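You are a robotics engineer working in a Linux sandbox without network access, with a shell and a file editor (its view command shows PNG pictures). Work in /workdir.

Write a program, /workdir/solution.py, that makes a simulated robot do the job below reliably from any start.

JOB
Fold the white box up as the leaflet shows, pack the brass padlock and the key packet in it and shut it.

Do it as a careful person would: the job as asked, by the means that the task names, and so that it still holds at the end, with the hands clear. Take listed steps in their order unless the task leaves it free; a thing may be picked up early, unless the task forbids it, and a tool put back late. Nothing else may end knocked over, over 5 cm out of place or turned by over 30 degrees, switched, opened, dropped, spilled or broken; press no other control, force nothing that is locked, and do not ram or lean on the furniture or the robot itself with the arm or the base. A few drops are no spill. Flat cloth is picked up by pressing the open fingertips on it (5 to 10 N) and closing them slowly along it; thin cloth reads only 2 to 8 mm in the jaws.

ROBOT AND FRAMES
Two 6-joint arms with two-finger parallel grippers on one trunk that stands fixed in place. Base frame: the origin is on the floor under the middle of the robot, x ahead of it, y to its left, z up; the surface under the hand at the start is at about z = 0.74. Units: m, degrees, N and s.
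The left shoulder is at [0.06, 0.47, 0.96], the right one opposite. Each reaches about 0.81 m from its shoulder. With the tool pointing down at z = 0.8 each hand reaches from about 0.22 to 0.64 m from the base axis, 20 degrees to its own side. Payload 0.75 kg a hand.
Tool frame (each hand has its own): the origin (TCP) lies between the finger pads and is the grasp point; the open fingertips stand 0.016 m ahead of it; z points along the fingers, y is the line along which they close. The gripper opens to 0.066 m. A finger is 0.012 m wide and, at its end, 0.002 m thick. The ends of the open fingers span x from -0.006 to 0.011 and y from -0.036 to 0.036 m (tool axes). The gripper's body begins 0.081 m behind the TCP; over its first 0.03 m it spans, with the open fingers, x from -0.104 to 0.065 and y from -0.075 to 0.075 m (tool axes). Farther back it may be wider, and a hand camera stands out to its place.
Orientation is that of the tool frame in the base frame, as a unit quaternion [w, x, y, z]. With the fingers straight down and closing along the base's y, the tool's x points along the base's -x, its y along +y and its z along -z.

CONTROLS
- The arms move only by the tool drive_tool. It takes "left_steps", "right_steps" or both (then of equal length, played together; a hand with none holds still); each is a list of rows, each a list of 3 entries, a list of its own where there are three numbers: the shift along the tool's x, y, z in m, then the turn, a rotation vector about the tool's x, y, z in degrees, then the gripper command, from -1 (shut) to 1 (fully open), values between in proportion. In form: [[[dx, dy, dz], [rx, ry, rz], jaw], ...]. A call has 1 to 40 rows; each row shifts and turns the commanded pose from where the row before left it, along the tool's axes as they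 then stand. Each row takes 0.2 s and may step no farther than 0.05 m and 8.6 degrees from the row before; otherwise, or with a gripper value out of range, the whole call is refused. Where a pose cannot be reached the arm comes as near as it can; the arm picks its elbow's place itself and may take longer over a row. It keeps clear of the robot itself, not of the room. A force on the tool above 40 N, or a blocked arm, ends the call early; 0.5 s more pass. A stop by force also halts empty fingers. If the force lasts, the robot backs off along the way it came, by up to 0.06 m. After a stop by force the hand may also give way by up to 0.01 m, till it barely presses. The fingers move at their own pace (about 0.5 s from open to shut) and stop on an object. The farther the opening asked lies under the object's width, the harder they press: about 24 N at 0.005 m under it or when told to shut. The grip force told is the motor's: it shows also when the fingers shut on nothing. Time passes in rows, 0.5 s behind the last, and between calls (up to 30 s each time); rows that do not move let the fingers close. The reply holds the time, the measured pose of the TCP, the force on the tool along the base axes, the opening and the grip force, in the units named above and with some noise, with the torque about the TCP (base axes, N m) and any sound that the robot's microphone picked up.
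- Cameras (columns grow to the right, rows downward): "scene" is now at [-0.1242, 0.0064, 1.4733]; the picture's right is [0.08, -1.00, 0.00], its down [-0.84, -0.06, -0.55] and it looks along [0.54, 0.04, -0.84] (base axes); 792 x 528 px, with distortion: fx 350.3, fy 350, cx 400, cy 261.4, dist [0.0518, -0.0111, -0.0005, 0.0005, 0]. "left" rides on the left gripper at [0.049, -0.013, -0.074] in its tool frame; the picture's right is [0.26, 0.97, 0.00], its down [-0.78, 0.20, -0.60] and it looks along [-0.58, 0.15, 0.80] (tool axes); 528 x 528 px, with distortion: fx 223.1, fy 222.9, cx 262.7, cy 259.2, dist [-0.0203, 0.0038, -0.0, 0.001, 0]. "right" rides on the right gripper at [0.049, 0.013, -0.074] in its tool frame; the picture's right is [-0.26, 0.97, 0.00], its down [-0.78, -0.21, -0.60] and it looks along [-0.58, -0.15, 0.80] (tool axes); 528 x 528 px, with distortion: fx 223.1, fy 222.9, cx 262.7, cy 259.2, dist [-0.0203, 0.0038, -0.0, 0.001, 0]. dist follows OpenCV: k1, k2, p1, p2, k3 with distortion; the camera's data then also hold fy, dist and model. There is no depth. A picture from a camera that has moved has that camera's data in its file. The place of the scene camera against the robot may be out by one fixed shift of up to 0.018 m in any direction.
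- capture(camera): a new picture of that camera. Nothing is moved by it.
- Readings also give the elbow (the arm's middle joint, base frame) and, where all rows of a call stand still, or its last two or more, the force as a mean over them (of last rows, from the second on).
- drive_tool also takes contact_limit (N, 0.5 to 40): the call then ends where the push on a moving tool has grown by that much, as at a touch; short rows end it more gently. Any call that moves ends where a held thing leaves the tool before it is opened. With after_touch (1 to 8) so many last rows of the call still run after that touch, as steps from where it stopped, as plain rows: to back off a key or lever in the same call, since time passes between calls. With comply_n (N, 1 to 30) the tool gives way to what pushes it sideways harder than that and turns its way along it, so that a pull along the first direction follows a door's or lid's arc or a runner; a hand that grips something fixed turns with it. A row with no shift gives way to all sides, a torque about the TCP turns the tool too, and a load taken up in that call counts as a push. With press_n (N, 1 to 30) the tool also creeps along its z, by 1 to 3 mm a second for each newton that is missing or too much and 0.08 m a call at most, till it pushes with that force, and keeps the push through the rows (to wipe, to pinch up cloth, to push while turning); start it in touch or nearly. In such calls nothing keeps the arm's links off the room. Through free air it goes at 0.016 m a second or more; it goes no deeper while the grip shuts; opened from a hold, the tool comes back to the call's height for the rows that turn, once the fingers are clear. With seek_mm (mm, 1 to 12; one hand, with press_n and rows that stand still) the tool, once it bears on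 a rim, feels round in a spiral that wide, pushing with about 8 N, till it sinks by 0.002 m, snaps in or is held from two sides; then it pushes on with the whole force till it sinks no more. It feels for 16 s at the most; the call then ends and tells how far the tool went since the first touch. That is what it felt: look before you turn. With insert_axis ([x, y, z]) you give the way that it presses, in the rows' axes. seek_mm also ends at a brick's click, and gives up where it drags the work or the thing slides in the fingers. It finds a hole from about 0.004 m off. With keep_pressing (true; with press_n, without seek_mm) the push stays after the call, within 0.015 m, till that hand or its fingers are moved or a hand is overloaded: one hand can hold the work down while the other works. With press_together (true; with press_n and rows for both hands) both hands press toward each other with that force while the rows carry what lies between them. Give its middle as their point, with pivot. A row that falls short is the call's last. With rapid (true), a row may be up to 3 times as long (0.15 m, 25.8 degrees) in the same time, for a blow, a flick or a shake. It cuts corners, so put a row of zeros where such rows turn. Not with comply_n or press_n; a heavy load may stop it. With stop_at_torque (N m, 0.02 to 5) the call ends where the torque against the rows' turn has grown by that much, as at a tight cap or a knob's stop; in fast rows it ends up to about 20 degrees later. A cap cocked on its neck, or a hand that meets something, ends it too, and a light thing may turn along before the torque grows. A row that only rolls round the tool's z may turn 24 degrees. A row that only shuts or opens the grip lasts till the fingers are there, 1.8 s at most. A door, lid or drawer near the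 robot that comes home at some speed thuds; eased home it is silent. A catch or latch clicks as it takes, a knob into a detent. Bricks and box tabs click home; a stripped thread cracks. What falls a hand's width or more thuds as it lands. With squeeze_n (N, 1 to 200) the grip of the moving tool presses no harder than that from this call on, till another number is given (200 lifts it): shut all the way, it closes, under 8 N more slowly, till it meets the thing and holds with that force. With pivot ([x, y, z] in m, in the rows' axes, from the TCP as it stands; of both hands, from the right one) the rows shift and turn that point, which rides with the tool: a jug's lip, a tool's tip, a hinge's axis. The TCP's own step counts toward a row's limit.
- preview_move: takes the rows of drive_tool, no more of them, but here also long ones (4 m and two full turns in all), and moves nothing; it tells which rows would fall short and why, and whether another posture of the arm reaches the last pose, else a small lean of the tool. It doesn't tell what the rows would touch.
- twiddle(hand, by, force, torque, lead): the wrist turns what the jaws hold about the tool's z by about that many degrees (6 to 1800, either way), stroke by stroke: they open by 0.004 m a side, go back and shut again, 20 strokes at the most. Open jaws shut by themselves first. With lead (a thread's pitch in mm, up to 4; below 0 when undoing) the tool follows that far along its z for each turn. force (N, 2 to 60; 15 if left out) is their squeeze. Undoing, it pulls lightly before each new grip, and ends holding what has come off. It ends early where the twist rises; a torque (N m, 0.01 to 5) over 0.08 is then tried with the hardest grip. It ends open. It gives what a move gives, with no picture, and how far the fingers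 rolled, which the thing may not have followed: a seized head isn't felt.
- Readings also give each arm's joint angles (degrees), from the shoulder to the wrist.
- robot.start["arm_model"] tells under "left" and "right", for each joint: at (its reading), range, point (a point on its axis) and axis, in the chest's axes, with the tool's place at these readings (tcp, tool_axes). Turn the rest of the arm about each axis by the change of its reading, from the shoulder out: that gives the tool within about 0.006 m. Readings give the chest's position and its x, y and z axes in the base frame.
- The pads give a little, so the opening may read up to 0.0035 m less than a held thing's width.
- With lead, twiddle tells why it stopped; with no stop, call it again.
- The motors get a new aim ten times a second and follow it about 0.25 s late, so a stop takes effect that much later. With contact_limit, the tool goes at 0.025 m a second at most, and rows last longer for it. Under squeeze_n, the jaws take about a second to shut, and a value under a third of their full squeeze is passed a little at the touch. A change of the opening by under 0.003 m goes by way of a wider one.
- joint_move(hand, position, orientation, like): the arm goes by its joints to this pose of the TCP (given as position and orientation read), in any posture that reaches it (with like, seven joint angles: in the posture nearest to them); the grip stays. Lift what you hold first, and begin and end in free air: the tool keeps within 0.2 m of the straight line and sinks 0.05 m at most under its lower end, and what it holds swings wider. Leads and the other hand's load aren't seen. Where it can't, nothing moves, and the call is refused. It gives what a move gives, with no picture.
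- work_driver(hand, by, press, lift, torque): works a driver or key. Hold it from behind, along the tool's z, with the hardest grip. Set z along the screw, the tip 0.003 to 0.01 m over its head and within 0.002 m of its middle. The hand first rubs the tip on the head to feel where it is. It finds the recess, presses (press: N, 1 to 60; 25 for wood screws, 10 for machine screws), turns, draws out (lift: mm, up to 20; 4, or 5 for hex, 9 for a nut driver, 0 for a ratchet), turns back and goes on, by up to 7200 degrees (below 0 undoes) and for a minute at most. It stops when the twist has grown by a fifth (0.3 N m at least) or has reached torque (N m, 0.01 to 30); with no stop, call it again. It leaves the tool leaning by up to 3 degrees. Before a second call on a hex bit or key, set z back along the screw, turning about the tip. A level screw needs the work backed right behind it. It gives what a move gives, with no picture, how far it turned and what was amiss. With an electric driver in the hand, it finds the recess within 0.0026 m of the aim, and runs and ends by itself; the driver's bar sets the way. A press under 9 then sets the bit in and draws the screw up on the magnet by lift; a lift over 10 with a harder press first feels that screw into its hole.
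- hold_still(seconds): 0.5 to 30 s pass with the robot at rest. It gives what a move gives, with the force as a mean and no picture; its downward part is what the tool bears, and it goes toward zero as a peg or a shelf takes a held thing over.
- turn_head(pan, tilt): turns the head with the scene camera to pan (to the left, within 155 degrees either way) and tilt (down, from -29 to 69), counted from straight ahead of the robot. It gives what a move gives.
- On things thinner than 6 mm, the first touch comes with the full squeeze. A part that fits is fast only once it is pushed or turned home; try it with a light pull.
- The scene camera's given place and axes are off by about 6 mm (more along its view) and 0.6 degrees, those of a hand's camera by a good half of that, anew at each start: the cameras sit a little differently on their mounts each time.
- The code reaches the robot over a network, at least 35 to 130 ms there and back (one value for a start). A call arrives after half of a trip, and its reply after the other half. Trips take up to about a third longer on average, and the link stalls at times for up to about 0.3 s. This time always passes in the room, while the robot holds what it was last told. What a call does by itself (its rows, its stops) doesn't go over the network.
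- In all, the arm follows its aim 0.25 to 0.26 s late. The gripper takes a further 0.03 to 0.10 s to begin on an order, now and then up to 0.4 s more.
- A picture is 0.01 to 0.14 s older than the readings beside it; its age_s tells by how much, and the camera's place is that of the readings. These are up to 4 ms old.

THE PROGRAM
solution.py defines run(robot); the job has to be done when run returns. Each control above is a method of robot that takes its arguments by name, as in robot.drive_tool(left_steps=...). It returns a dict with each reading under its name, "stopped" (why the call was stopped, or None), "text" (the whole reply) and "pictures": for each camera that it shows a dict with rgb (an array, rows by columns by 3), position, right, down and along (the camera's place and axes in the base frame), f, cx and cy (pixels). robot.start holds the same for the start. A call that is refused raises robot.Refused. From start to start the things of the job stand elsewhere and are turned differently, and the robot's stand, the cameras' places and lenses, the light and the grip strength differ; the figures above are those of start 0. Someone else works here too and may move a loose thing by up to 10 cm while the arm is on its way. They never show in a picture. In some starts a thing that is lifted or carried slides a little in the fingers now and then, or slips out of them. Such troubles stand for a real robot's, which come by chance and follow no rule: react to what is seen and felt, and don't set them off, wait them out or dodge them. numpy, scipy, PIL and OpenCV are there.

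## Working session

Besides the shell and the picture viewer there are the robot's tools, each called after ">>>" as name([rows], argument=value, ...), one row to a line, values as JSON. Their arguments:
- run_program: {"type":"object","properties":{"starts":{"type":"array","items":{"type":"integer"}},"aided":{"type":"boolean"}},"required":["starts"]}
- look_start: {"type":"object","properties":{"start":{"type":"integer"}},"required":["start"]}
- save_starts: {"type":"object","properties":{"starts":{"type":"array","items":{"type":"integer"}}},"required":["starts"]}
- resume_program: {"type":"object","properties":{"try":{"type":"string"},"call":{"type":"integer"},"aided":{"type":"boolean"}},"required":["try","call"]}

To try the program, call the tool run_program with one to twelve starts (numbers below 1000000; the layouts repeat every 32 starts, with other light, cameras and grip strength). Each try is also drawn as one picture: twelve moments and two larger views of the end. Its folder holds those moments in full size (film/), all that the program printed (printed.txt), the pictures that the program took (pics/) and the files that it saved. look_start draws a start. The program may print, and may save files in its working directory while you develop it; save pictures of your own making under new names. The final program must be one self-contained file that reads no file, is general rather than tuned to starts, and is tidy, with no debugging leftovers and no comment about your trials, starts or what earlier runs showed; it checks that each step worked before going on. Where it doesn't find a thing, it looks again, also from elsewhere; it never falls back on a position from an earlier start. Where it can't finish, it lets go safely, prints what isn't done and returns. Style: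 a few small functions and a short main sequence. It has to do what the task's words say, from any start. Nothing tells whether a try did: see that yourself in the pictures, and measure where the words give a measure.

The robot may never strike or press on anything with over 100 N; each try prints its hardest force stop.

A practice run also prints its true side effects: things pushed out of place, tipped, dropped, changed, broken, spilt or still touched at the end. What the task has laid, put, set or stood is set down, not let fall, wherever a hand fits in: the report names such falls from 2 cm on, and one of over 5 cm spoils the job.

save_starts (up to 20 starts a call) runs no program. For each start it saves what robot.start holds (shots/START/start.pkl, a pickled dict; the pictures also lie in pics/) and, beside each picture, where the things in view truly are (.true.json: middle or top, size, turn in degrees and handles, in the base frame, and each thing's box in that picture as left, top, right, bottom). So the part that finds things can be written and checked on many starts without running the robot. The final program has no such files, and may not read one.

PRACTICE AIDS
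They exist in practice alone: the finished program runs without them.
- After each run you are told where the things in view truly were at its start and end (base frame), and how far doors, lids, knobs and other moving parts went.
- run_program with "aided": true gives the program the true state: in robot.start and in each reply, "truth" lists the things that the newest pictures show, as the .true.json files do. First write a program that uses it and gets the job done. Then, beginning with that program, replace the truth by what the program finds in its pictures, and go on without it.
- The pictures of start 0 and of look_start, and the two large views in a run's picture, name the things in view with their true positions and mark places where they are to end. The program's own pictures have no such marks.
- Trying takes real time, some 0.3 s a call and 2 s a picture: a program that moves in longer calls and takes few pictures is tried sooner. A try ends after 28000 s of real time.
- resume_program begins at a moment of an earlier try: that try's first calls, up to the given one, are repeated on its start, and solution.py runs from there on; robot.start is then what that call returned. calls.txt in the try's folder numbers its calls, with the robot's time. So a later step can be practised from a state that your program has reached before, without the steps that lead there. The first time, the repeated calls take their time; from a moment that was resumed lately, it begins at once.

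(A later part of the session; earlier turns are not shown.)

>>> run_program(starts=[1,23], aided=true)

```text
start 1: the program ran to its end; ended at 274 s after 148 calls; force stops 1, the hardest at 40 N; side effects: none; picture: runs/040_start1/film.png
truly, at the start (base frame, m): white box middle [0.422, -0.065, 0.741], turned 173.0 degrees; brass padlock middle [0.492, 0.198, 0.748], turned 16.0 degrees; white box inside top [0.422, -0.066, 0.743], turned 173.0 degrees; key packet middle [0.41, 0.216, 0.748], turned 3.0 degrees; white box right side middle [0.31, -0.051, 0.741], turned to -0.0 degrees (shut 90.0, open 0.0); white box inner wall middle [0.441, 0.092, 0.741], turned to -0.0 degrees (shut 90.0, open 0.0); white box right back ear middle [0.298, -0.148, 0.741], turned to 0.0 degrees (shut 90.0, open 0.0); white box right front ear middle [0.322, 0.046, 0.741], turned to -0.0 degrees (shut 90.0, open 0.0); white box back wall middle [0.41, -0.162, 0.741], turned to -0.0 degrees (shut 90.0, open 0.0); white box wall top middle [0.438, 0.063, 0.741], turned to -0.0 degrees (shut 90.0, open 0.0); white box front wall middle [0.434, 0.033, 0.741], turned to -0.0 degrees (shut 90.0, open 0.0); white box right lid wing middle [0.298, -0.245, 0.741], turned to 0.0 degrees (shut 90.0, open 0.0); white box left side middle [0.535, -0.078, 0.741], turned to -0.0 degrees (shut 90.0, open 0.0); white box lid middle [0.399, -0.254, 0.741], turned to 0.0 degrees (shut 90.0, open 0.0); white box left back ear middle [0.523, -0.175, 0.741], turned to 0.0 degrees (shut 90.0, open 0.0); white box left front ear middle [0.546, 0.019, 0.741], turned to -0.0 degrees (shut 90.0, open 0.0)
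truly, at the end (base frame, m): white box middle [0.392, -0.022, 0.742], turned 178.0 degrees; brass padlock middle [0.492, 0.198, 0.748], turned 16.0 degrees; white box inside top [0.392, -0.023, 0.743], turned 178.0 degrees; key packet middle [0.413, 0.188, 0.748], turned 4.0 degrees; white box lid middle [0.386, -0.213, 0.742], turned to 0.0 degrees (shut 90.0, open 0.0); white box inner wall middle [0.396, 0.136, 0.744], turned to 4.8 degrees (shut 90.0, open 0.0); white box wall top middle [0.395, 0.106, 0.742], turned to 1.0 degrees (shut 90.0, open 0.0); white box right front ear middle [0.328, 0.053, 0.775], turned to 80.4 degrees (shut 90.0, open 0.0); white box right back ear middle [0.324, -0.093, 0.775], turned to 80.3 degrees (shut 90.0, open 0.0); white box back wall middle [0.389, -0.12, 0.742], turned to -0.0 degrees (shut 90.0, open 0.0); white box left back ear middle [0.458, -0.1, 0.776], turned to 74.2 degrees (shut 90.0, open 0.0); white box front wall middle [0.395, 0.077, 0.742], turned to -0.0 degrees (shut 90.0, open 0.0); white box left front ear middle [0.462, 0.052, 0.776], turned to 74.8 degrees (shut 90.0, open 0.0); white box right lid wing middle [0.284, -0.213, 0.742], turned to 0.3 degrees (shut 90.0, open 0.0); white box lid flap middle [0.384, -0.301, 0.742], turned to 0.1 degrees (shut 90.0, open 0.0); white box left lid wing middle [0.488, -0.219, 0.742], turned to 0.2 degrees (shut 90.0, open 0.0)
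truly, parts that move: white box right side turns from 90 (shut) to 0 (open) degrees: -0 at the start, -0 to 140 on the way, 74.2 at the end; white box inner wall turns from 90 (shut) to 0 (open) degrees: -0 at the start, -0 to 23.5 on the way, 4.8 at the end; white box right back ear turns from 90 (shut) to 0 (open) degrees: 0 at the start, -10 to 159.3 on the way, 80.3 at the end; white box right front ear turns from 90 (shut) to 0 (open) degrees: -0 at the start, -10.1 to 158.6 on the way, 80.4 at the end; white box back wall turns from 90 (shut) to 0 (open) degrees: -0 at the start, -0.4 to 0.1 on the way, -0 at the end; white box wall top turns from 90 (shut) to 0 (open) degrees: -0 at the start, -0.4 to 15.5 on the way, 1 at the end; white box front wall turns from 90 (shut) to 0 (open) degrees: -0 at the start, -0.1 to 0.2 on the way, -0 at the end; white box right lid wing turns from 90 (shut) to 0 (open) degrees: 0 at the start, 0 to 0.3 on the way, 0.3 at the end
  ! 53.8 stopped in row 2 (right hand): the force on the tool passed its limit at 40 N (the readings are from after the stop); the commanded pose is now the measured one
t60 box 426 -63 742 174.0 t0 R=74
t146 box 381 -31 742 176.0 t0 R=73 L=70 lf=-1 lb=-1
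t225 box 393 -21 742 179.0 t0 R=74 L=71 rf=80 lf=75 rb=80 lb=74
inner -20 1 0.58
  pinch 0 10 t236 box 393 -21 742 179.0 t0 I=0 T=1 F=-0 l e[-3  0 -1] r[0 0 0] F[ 0 -1 23] g59.9/9
  roll 43 t239 box 393 -21 741 179.0 t0 I=24 T=16 F=-0 l e[2 7 1] r[-1 -1  3] F[-6 13 20] g51.5/6
  done 43 t243 box 393 -21 742 179.0 t0 I=5 T=1 F=-0 l e[-3 -1  0] r[0 0 0] F[ 0  0 -7] g66.0/0
arc -10 -1 0.49
  under t250 box 393 -21 742 179.0 t0 R=74 L=71 rf=80 lf=75 rb=80 lb=74 I=5 l e[10  3  6] r[0 0 1] F[-7  8 14] g0.0/15
  up t252 box 393 -21 742 179.0 t0 R=74 L=71 rf=80 lf=75 rb=80 lb=74 I=5 l e[-3  1  0] r[0 0 0] F[-8  9  1] g0.0/15
  half t254 box 393 -21 742 179.0 t0 R=74 L=71 rf=80 lf=75 rb=80 lb=74 I=5 l e[-1  1  3] r[0 0 0] F[-8 13  0] g0.0/15
  bent t256 box 393 -21 742 179.0 t0 R=74 L=71 rf=80 lf=75 rb=80 lb=74 I=5 l e[-1 -1  2] r[0 0 0] F[ 2 -2  4] g0.0/15
  free t258 box 393 -21 742 179.0 t0 R=74 L=71 rf=80 lf=75 rb=80 lb=74 I=5 l e[ 0 -1  0] r[0 0 0] F[ 10 -11  -3] g0.0/15
roll -10 -1 0.68
  r4 t262 box 393 -21 742 179.0 t0 R=74 L=71 rf=80 lf=75 rb=80 lb=74 I=5 l e[0 2 0] r[0 0 0] F[ 0  1 -8] g65.9/0
  r6 t265 box 393 -21 742 179.0 t0 R=74 L=71 rf=80 lf=75 rb=80 lb=74 I=5 l e[-1  1  0] r[0 0 0] F[-8  8  3] g36.1/0
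  r8 t268 box 393 -21 742 179.0 t0 R=74 L=71 rf=80 lf=75 rb=80 lb=74 I=5 l e[0 1 1] r[0 0 0] F[-9 14  3] g28.1/0
  r9 t269 box 393 -21 742 179.0 t0 R=74 L=71 rf=80 lf=75 rb=80 lb=74 I=5 l e[-1 -5  0] r[0 0 0] F[ 10 -15  -6] g0.0/16
  free t271 box 393 -21 742 179.0 t0 R=74 L=71 rf=80 lf=75 rb=80 lb=74 I=5 l e[-1  4  0] r[0 0 0] F[ 1 -1 -7] g26.5/0

start 23: the program ran to its end; ended at 277 s after 142 calls; force stops 0; side effects: none; picture: runs/040_start23/film.png
truly, at the start (base frame, m): white box middle [0.424, -0.049, 0.741], turned -173.0 degrees; brass padlock middle [0.382, 0.335, 0.748], turned -17.0 degrees; white box inside top [0.424, -0.051, 0.743], turned -173.0 degrees; key packet middle [0.422, 0.204, 0.748], turned -35.0 degrees; white box right side middle [0.312, -0.062, 0.741], turned to -0.0 degrees (shut 90.0, open 0.0); white box right front ear middle [0.3, 0.034, 0.741], turned to -0.0 degrees (shut 90.0, open 0.0); white box right back ear middle [0.323, -0.159, 0.741], turned to 0.0 degrees (shut 90.0, open 0.0); white box front wall middle [0.413, 0.048, 0.741], turned to -0.0 degrees (shut 90.0, open 0.0); white box back wall middle [0.436, -0.147, 0.741], turned to -0.0 degrees (shut 90.0, open 0.0); white box wall top middle [0.409, 0.078, 0.741], turned to -0.0 degrees (shut 90.0, open 0.0); white box inner wall middle [0.406, 0.107, 0.741], turned to -0.0 degrees (shut 90.0, open 0.0); white box left side middle [0.536, -0.036, 0.741], turned to -0.0 degrees (shut 90.0, open 0.0); white box right lid wing middle [0.345, -0.254, 0.741], turned to 0.0 degrees (shut 90.0, open 0.0); white box left front ear middle [0.525, 0.061, 0.741], turned to -0.0 degrees (shut 90.0, open 0.0); white box lid middle [0.446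, -0.239, 0.741], turned to -0.0 degrees (shut 90.0, open 0.0); white box left back ear middle [0.548, -0.133, 0.741], turned to 0.0 degrees (shut 90.0, open 0.0)
truly, at the end (base frame, m): white box middle [0.391, -0.063, 0.742], turned 177.0 degrees; brass padlock middle [0.382, 0.335, 0.748], turned -17.0 degrees; white box inside top [0.391, -0.065, 0.743], turned 177.0 degrees; key packet middle [0.437, 0.206, 0.748], turned -31.0 degrees; white box inner wall middle [0.398, 0.06, 0.81], turned to 7.8 degrees (shut 90.0, open 0.0); white box right back ear middle [0.319, -0.132, 0.776], turned to 82.3 degrees (shut 90.0, open 0.0); white box wall top middle [0.397, 0.045, 0.785], turned to 1.9 degrees (shut 90.0, open 0.0); white box left back ear middle [0.457, -0.143, 0.777], turned to 74.6 degrees (shut 90.0, open 0.0); white box back wall middle [0.386, -0.161, 0.742], turned to -0.1 degrees (shut 90.0, open 0.0); white box lid middle [0.381, -0.254, 0.742], turned to 0.0 degrees (shut 90.0, open 0.0); white box front wall middle [0.396, 0.025, 0.762], turned to 50.1 degrees (shut 90.0, open 0.0); white box right front ear middle [0.327, 0.015, 0.776], turned to 78.4 degrees (shut 90.0, open 0.0); white box right lid wing middle [0.279, -0.252, 0.742], turned to 0.3 degrees (shut 90.0, open 0.0); white box left lid wing middle [0.482, -0.263, 0.742], turned to 0.3 degrees (shut 90.0, open 0.0); white box left front ear middle [0.465, 0.009, 0.776], turned to 74.9 degrees (shut 90.0, open 0.0); white box right side middle [0.296, -0.058, 0.767], turned to 70.4 degrees (shut 90.0, open 0.0)
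truly, parts that move: white box right side turns from 90 (shut) to 0 (open) degrees: -0 at the start, -0 to 141.2 on the way, 70.4 at the end; white box right front ear turns from 90 (shut) to 0 (open) degrees: -0 at the start, -12.5 to 153.8 on the way, 78.4 at the end; white box right back ear turns from 90 (shut) to 0 (open) degrees: 0 at the start, -12.5 to 163.3 on the way, 82.3 at the end; white box front wall turns from 90 (shut) to 0 (open) degrees: -0 at the start, -0.2 to 97 on the way, 50.1 at the end; white box back wall turns from 90 (shut) to 0 (open) degrees: -0 at the start, -0.6 to 5.7 on the way, -0.1 at the end; white box wall top turns from 90 (shut) to 0 (open) degrees: -0 at the start, -6.5 to 31.4 on the way, 1.9 at the end; white box inner wall turns from 90 (shut) to 0 (open) degrees: -0 at the start, -1.6 to 37 on the way, 7.8 at the end; white box left side turns from 90 (shut) to 0 (open) degrees: -0 at the start, -0 to 137.6 on the way, 68.8 at the end
t60 box 424 -46 742 -173.0 t0 R=73 rf=-1
t146 box 381 -33 742 177.0 t0 R=73 L=71
t226 box 389 -23 742 -180.0 t0 R=73 L=74 rf=78 lf=75 rb=83 lb=75
inner -20 1 0.59
  pinch 0 10 t236 box 389 -23 742 -180.0 t0 I=0 T=1 F=-0 l e[-2  2  0] r[1 0 0] F[-3  5 24] g59.4/6
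  roll 43 t240 box 389 -23 741 -180.0 t0 I=25 T=15 F=-0 l e[1 6 1] r[-1 -1  4] F[-6 11 19] g53.1/9
  done 43 t244 box 389 -23 742 -180.0 t0 I=6 T=1 F=-0 l e[-1  0  0] r[0 0 0] F[ 1 -1 -8] g66.0/0
arc -10 -1 0.49
  under t250 box 395 -26 742 179.0 t0 R=73 L=74 rf=78 lf=75 rb=83 lb=75 I=5 l e[13 18 -1] r[1 0 2] F[-9 16 12] g0.1/17
  up t254 box 395 -26 741 179.0 t0 R=73 L=74 rf=82 lf=81 rb=83 lb=75 F=68 T=25 I=20 l e[2 5 1] r[0 0 1] F[-9 12  2] g0.1/18
  half t255 box 395 -26 741 179.0 t0 R=73 L=71 rf=106 lf=107 rb=83 lb=75 F=95 T=27 I=20 l e[3 0 6] r[0 0 0] F[-10  12   5] g0.1/17
  bent t257 box 395 -26 741 179.0 t0 R=74 L=74 rf=116 lf=116 rb=83 lb=75 F=97 T=31 I=37 l e[ 3 -8 26] r[-2 -2  0] F[-2  3 27] g0.1/17
  free t259 box 395 -26 742 179.0 t0 R=74 L=74 rf=79 lf=75 rb=83 lb=75 F=50 T=14 I=16 l e[ 0 -3  1] r[0 0 0] F[  8 -11  -3] g0.1/18
roll -10 -1 0.68
  r4 t264 box 395 -26 746 179.0 t3 R=74 L=74 rf=84 lf=84 rb=83 lb=75 F=76 T=8 I=11 B=3 l e[ 3  6 -2] r[1 0 0] F[-7  7 -3] g65.9/0
  r6 t268 box 395 -26 742 179.0 t0 R=74 L=69 rf=87 lf=86 rb=82 lb=75 F=82 T=-2 I=3 l e[4 6 0] r[0 0 1] F[-8 10  2] g36.1/1
  r8 t270 box 395 -26 741 179.0 t0 R=71 L=69 rf=87 lf=87 rb=82 lb=75 F=84 T=-2 I=4 l e[4 4 6] r[0 0 1] F[-9 15  9] g29.1/1
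  r9 t272 box 397 -27 742 178.0 t0 R=71 L=69 rf=90 lf=90 rb=82 lb=75 F=90 T=-6 I=-2 l e[ 7 -1  8] r[ 0 -1  0] F[ 12 -11   3] g2.2/22
  free t274 box 397 -29 764 178.0 t13 R=71 L=69 rf=79 lf=78 rb=82 lb=75 F=63 T=2 I=8 B=6 lid=7 l e[ 0  2 -2] r[1 0 0] F[ 1  0 -8] g26.2/0
```

```bash
cd /workdir; ls dev runs | tail -100; wc -l dev/*.py
```

```text
dev:
calib.py
cam.py
core.py
dbg.py
e1.py
e10.py
e11.py
e12.py
e13.py
e2.py
e3.py
e4.py
e5.py
e6.py
e7.py
e8.py
e9.py
f1.py
f2.py
f3.py
f4.py
f5.py
f6.py
kin.py
lib0.py
lib1.py
lib2.py
mock.py
mont.py
ops.py
ops_old.py
tips.py
vis0.py

runs:
003_start3
004_start0
005_start22
006_start22
007_start22
008_start1
009_start1
010_start7
011_start7
012_start7
013_start1
013_start23
013_start27
014_start23
015_start23
016_start23
017_start23
018_start23
019_start23
020_start1
021_start1
022_start1
023_start23
024_start23
025_start23
026_start23
027_start23
028_start23
029_start1
029_start27
030_start1
030_start27
031_start1
031_start27
032_start1
032_start27
033_start1
033_start23
033_start27
034_start1
034_start27
035_start1
035_start27
036_start1
037_start1
037_start23
037_start27
038_start1
038_start23
038_start27
039_start1
039_start27
040_start1
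040_start23
    1 dev/calib.py
    8 dev/cam.py
  263 dev/core.py
   56 dev/dbg.py
   24 dev/e1.py
   13 dev/e10.py
   29 dev/e11.py
   25 dev/e12.py
   30 dev/e13.py
   23 dev/e2.py
   25 dev/e3.py
   18 dev/e4.py
   23 dev/e5.py
   25 dev/e6.py
   28 dev/e7.py
   27 dev/e8.py
   33 dev/e9.py
   16 dev/f1.py
   24 dev/f2.py
   27 dev/f3.py
   25 dev/f4.py
   29 dev/f5.py
   27 dev/f6.py
   27 dev/kin.py
   51 dev/lib0.py
   53 dev/lib1.py
  107 dev/lib2.py
   50 dev/mock.py
   17 dev/mont.py
  261 dev/ops.py
  100 dev/ops_old.py
   12 dev/tips.py
   48 dev/vis0.py
 1525 total
```

```bash
cd /workdir; cat dev/core.py
```

```text
import itertools

import cv2
import numpy as np
from scipy.ndimage import gaussian_filter, map_coordinates
from scipy.optimize import least_squares
from scipy.spatial.transform import Rotation

X, Y, Z = np.eye(3)
MM = 0.001
TABLE = 0.74
OPEN = 0.066


class Trouble(Exception):
    pass


# ---------------------------------------------------------------- geometry

def unit(v):
    return np.asarray(v, float) / np.linalg.norm(v)


def spin(vector):
    """Rotation matrix of a rotation vector in degrees."""
    return cv2.Rodrigues(np.radians(np.asarray(vector, float)))[0]


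def rot(axis, degrees):
    return spin(np.asarray(axis, float) * degrees)


def turn_between(A, B):
    return Rotation.from_matrix(A.T @ B).as_rotvec(degrees=True)


def frame(z, y):
    """Tool axes with the fingers along z, closing along y."""
    z = unit(z)
    y = unit(y - z * np.dot(y, z))
    return np.column_stack([np.cross(y, z), y, z])


def sind(a):
    return np.sin(np.radians(a))


def cosd(a):
    return np.cos(np.radians(a))


def atand(y, x):
    return np.degrees(np.arctan2(y, x))


# ---------------------------------------------------------------- the arms

SHOULDER = {'left': np.array([0.06, 0.47, 0.96]), 'right': np.array([0.06, -0.47, 0.96])}
JOINT_SIGN = {'left': np.array([-1, 1, 1, -1, 1, -1]), 'right': np.ones(6)}
UPPER, BEND, FORE, HAND = 0.3059, 11.15, 0.3, 0.2
LOWEST, HIGHEST = np.array([-170, -100, 5, -140, 4, -170]), np.array([170, 70, 170, 140, 124, 170])
GAIN = np.array([1.3, 5.2, 4.2, 1.0, 1.4, 0.6])     # N m per degree of lag
FLIP = np.array([[0., 0, 1], [0, 1, 0], [-1, 0, 0]])


def links(name, q):
    """Joint axes, a point on each, and the tool's pose."""
    A = rot(Z, q[0])
    elbow = SHOULDER[name] + A @ rot(Y, q[1] + BEND) @ Z * UPPER
    F = A @ rot(Y, q[1] + q[2] - 90)
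    G = F @ rot(X, q[3])
    R = G @ rot(Y, q[4]) @ rot(X, q[5]) @ FLIP
    wrist = elbow + F[:, 0] * FORE
    axes = np.array([Z, A[:, 1], A[:, 1], F[:, 0], G[:, 1], R[:, 2]])
    return axes, np.array([SHOULDER[name], SHOULDER[name], elbow, wrist, wrist, wrist]), wrist + R[:, 2] * HAND, R


def fk(name, q):
    return links(name, q)[2:]


def ik(name, p, R):
    w = p - R[:, 2] * HAND - SHOULDER[name]
    d = np.linalg.norm(w)
    if not 0.1 < d < UPPER + FORE - 0.001:
        return None
    azimuth, rise = atand(w[1], w[0]), atand(w[2], np.hypot(w[0], w[1]))
    a = np.degrees(np.arccos((UPPER ** 2 + d * d - FORE ** 2) / (2 * UPPER * d)))
    b = np.degrees(np.arccos((FORE ** 2 + d * d - UPPER ** 2) / (2 * FORE * d)))
    M = (rot(Z, azimuth) @ rot(Y, b - rise)).T @ R @ FLIP.T
    return np.array([azimuth, 90 - rise - a - BEND, a + b + BEND, atand(M[1, 0], -M[2, 0]),
                     np.degrees(np.arccos(np.clip(M[0, 0], -1, 1))), atand(M[0, 1], M[0, 2])])


def fingertip(R, gap, finger):
    """The lowest corner of a fingertip (finger -1 or 1; 0 is midway), in tool axes."""
    return np.array([3.85 * MM - 5 * MM * np.clip(R[2, 0] / 0.08, -1, 1), finger * gap / 2, 16.3 * MM])


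class Pose:
    """Where a fingertip is, how the tool stands, the jaw's gap, how much farther it is told to shut, and the push."""

    def __init__(self, tip, R, gap=0.0, finger=0, bite=0.0, push=(0, 0, 0)):
        self.tip, self.R, self.gap, self.finger = np.array(tip, float), R, gap, finger
        self.bite, self.push = bite, np.array(push, float)

    def but(self, **changes):
        return Pose(**{**vars(self), **changes})

    def shifted(self, by, **changes):
        return self.but(tip=self.tip + by, **changes)

    def tcp(self):
        return self.tip - self.R @ fingertip(self.R, self.gap, self.finger)

    def about(self, finger):
        """The same pose, told by another finger."""
        return self.but(tip=self.tcp() + self.R @ fingertip(self.R, self.gap, finger), finger=finger)

    def toward(self, other, t):
        mix = {k: getattr(self, k) * (1 - t) + getattr(other, k) * t for k in ('tip', 'gap', 'bite', 'push')}
        return self.but(R=self.R @ spin(turn_between(self.R, other.R) * t), **mix)


# Balls (x, y, z, radius in tool axes) that cover the hand behind its fingers.
BALLS = np.array([[0, 55, -98, 22], [0, -55, -98, 22], [0, 0, -105, 36], [-78, 0, -98, 28], [44, 0, -88, 25],
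                  [0, 0, -150, 40], [0, 0, -200, 40], [0, 0, -45, 26]]) * MM


def balls(pose):
    return pose.tcp() + BALLS[:, :3] @ pose.R.T


def strain(arm, poses, rims=None):
    """How near these poses come to the arm's limits, the table, the robot's plate, the other hand and the given points.

    Under 1 is within bounds."""
    worst, before, others = 0, None, balls(arm.other.pose)
    for pose in poses:
        p, hand = pose.tcp(), balls(pose)
        q = ik(arm.name, p, pose.R)
        if q is None:
            return 9
        plate = (np.maximum(hand[:, 0] - 0.175, hand[:, 2] - 0.845) - BALLS[:, 3]).min()
        apart = (np.linalg.norm(hand[:, None] - others, axis=2) - BALLS[:, 3:] - BALLS[:, 3]).min()
        if rims is not None:
            apart = min(apart, (np.linalg.norm(hand[:-1, None] - rims, axis=2) - BALLS[:-1, 3:]).min() + 0.015)
        worst = max(worst, (np.linalg.norm(p - pose.R[:, 2] * HAND - SHOULDER[arm.name]) - 0.47) / 0.11,
                    1 - np.minimum(q - LOWEST, HIGHEST - q).min() / 25,
                    1 - ((hand[:, 2] - BALLS[:, 3]).min() - TABLE - 0.005) / 0.03, 1 - plate / 0.04, 1 - (apart - 0.01) / 0.05,
                    0 if before is None else np.abs(q - before).max() / 120)
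        before = q
    return worst


class Arm:
    def __init__(self, robot, name):
        self.robot, self.name = robot, name
        self.errors = np.zeros(15)      # joint offsets, tool turn, tool shift and base shift that the readings lack
        self.read(robot.start)
        self.pose = Pose(Z, np.eye(3), min(self.opening, OPEN))
        self.take_measured()

    def true(self, q, errors=None):
        e = self.errors if errors is None else errors
        p, R = fk(self.name, q + e[:6])
        R = R @ spin(e[6:9])
        return p + (R @ e[9:12] + e[12:]) * MM, R

    def joints(self, pose):
        e = self.errors
        q = ik(self.name, pose.tcp() - (pose.R @ e[9:12] + e[12:]) * MM, pose.R @ spin(e[6:9]).T)
        if q is None:
            raise Trouble(f'a pose is out of the {self.name} arm\'s reach')
        return q - e[:6]

    def read(self, reply):
        name = self.name
        self.read_pose = np.array(reply[name + '_position']), Rotation.from_quat(np.roll(reply[name + '_orientation'], -1)).as_matrix()
        q = np.delete(reply[name + '_joint angles'], 2) * JOINT_SIGN[name]
        finer = ik(name, *self.read_pose)
        self.read_q = finer if finer is not None and np.abs(finer - q).max() < 1 else q
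        self.opening, self.grip = reply[name + '_opening'], reply[name + '_finger_force']
        self.force = np.array(reply[name + '_contact_force'])

    def measured(self):
        p, R = self.true(self.read_q)
        return self.pose.but(tip=p + R @ fingertip(R, self.opening, self.pose.finger), R=R, gap=self.opening)

    def take_measured(self):
        """Go on from where the arm has stopped."""
        self.aim, self.q, self.sense, self.adrift = self.read_pose, self.read_q, np.zeros(6), True
        self.pose = self.measured().but(push=(0, 0, 0), gap=self.pose.gap)

    def row(self, q, pose):
        """A row that brings the joints to q, allowing for their sag, their friction and the push."""
        self.sense = np.clip(self.sense + 8 * (q - self.q), -1, 1)
        axes, points, p, R = links(self.name, q)
        tip = p + R @ fingertip(R, pose.gap, pose.finger)
        lever = np.linalg.norm(((points[3] + tip) / 2 - points[0])[:2]) - 0.345
        sag = np.array([0, -0.87 - 2.9 * lever, -0.3, 0, 0, 0])
        play = np.array([0.1, 0.67 + lever, 0.35, 0.2, 0.35, 0.3])
        aim = fk(self.name, q + sag + play * self.sense + np.cross(axes, tip - points) @ pose.push / GAIN)
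        row = [(self.aim[1].T @ (aim[0] - self.aim[0])).tolist(), turn_between(self.aim[1], aim[1]).tolist(),
               float(np.clip((pose.gap - pose.bite) / (OPEN / 2) - 1, -1, 1))]
        self.aim, self.q, self.pose = aim, q, pose
        return row

    def line(self, poses, step=0.02, turn=5):
        """Rows that take the fingertip straight from pose to pose."""
        rows = []
        for goal in poses:
            start = self.pose.about(goal.finger)
            n = max(np.linalg.norm(goal.tip - start.tip) / step, np.linalg.norm(turn_between(start.R, goal.R)) / turn,
                    np.linalg.norm(goal.push - start.push) / 6, abs(goal.gap - start.gap) * abs(goal.finger) / 0.012, 1)
            n = int(np.ceil(n - 0.01))
            for pose in (start.toward(goal, (i + 1) / n) for i in range(n)):
                rows.append(self.row(self.joints(pose), pose))
        return rows

    def swing(self, goal):
        """Rows that go by the joints, through free air."""
        q0, q1 = self.q, self.joints(goal)
        for n in itertools.count(1):
            way = [q0 + (q1 - q0) * i / n for i in range(n + 1)]
            tools = [fk(self.name, q) for q in way]
            if all(np.linalg.norm(a[0] - b[0]) < 0.09 and np.linalg.norm(turn_between(a[1], b[1])) < 16
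                   for a, b in zip(tools, tools[1:])):
                return [self.row(q, goal) for q in way[1:]]

    def home(self, goal):
        """A joint move, which also fixes where the commanded pose is."""
        q = self.joints(goal)
        p, R = fk(self.name, q)
        reply = self.robot.joint_move(hand=self.name, position=p.tolist(), orientation=np.roll(Rotation.from_matrix(R).as_quat(), 1).tolist(),
                                      like=np.insert(q * JOINT_SIGN[self.name], 2, 0).tolist())
        self.read(reply)
        self.take_measured()
        self.aim, self.adrift = (p, R), False

    def go(self, *poses, step=0.02, turn=5, **options):
        return drive({self: self.line(poses, step, turn)}, **options)


def drive(plans, **options):
    """Play the rows of one or both arms. True if they ran to their end."""
    n = max(map(len, plans.values()))
    plans = {arm: rows + [[[0, 0, 0], [0, 0, 0], rows[-1][2]]] * (n - len(rows)) for arm, rows in plans.items()}
    robot = next(iter(plans)).robot
    for i in range(0, n, 40):
        steps = {arm.name + '_steps': rows[i:i + 40] for arm, rows in plans.items()}
        rapid = any(np.linalg.norm(r[0]) > 0.049 or np.linalg.norm(r[1]) > 8.5 for rows in steps.values() for r in rows)
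        reply = robot.drive_tool(**steps, **options, **({'rapid': True} if rapid else {}))
        for arm in plans:
            arm.read(reply)
        if reply['stopped'] or 'out of reach' in reply['text']:
            first = next(iter(plans))
            for arm in (first, first.other):
                arm.read(reply)
                arm.take_measured()
            return False
    return True
```

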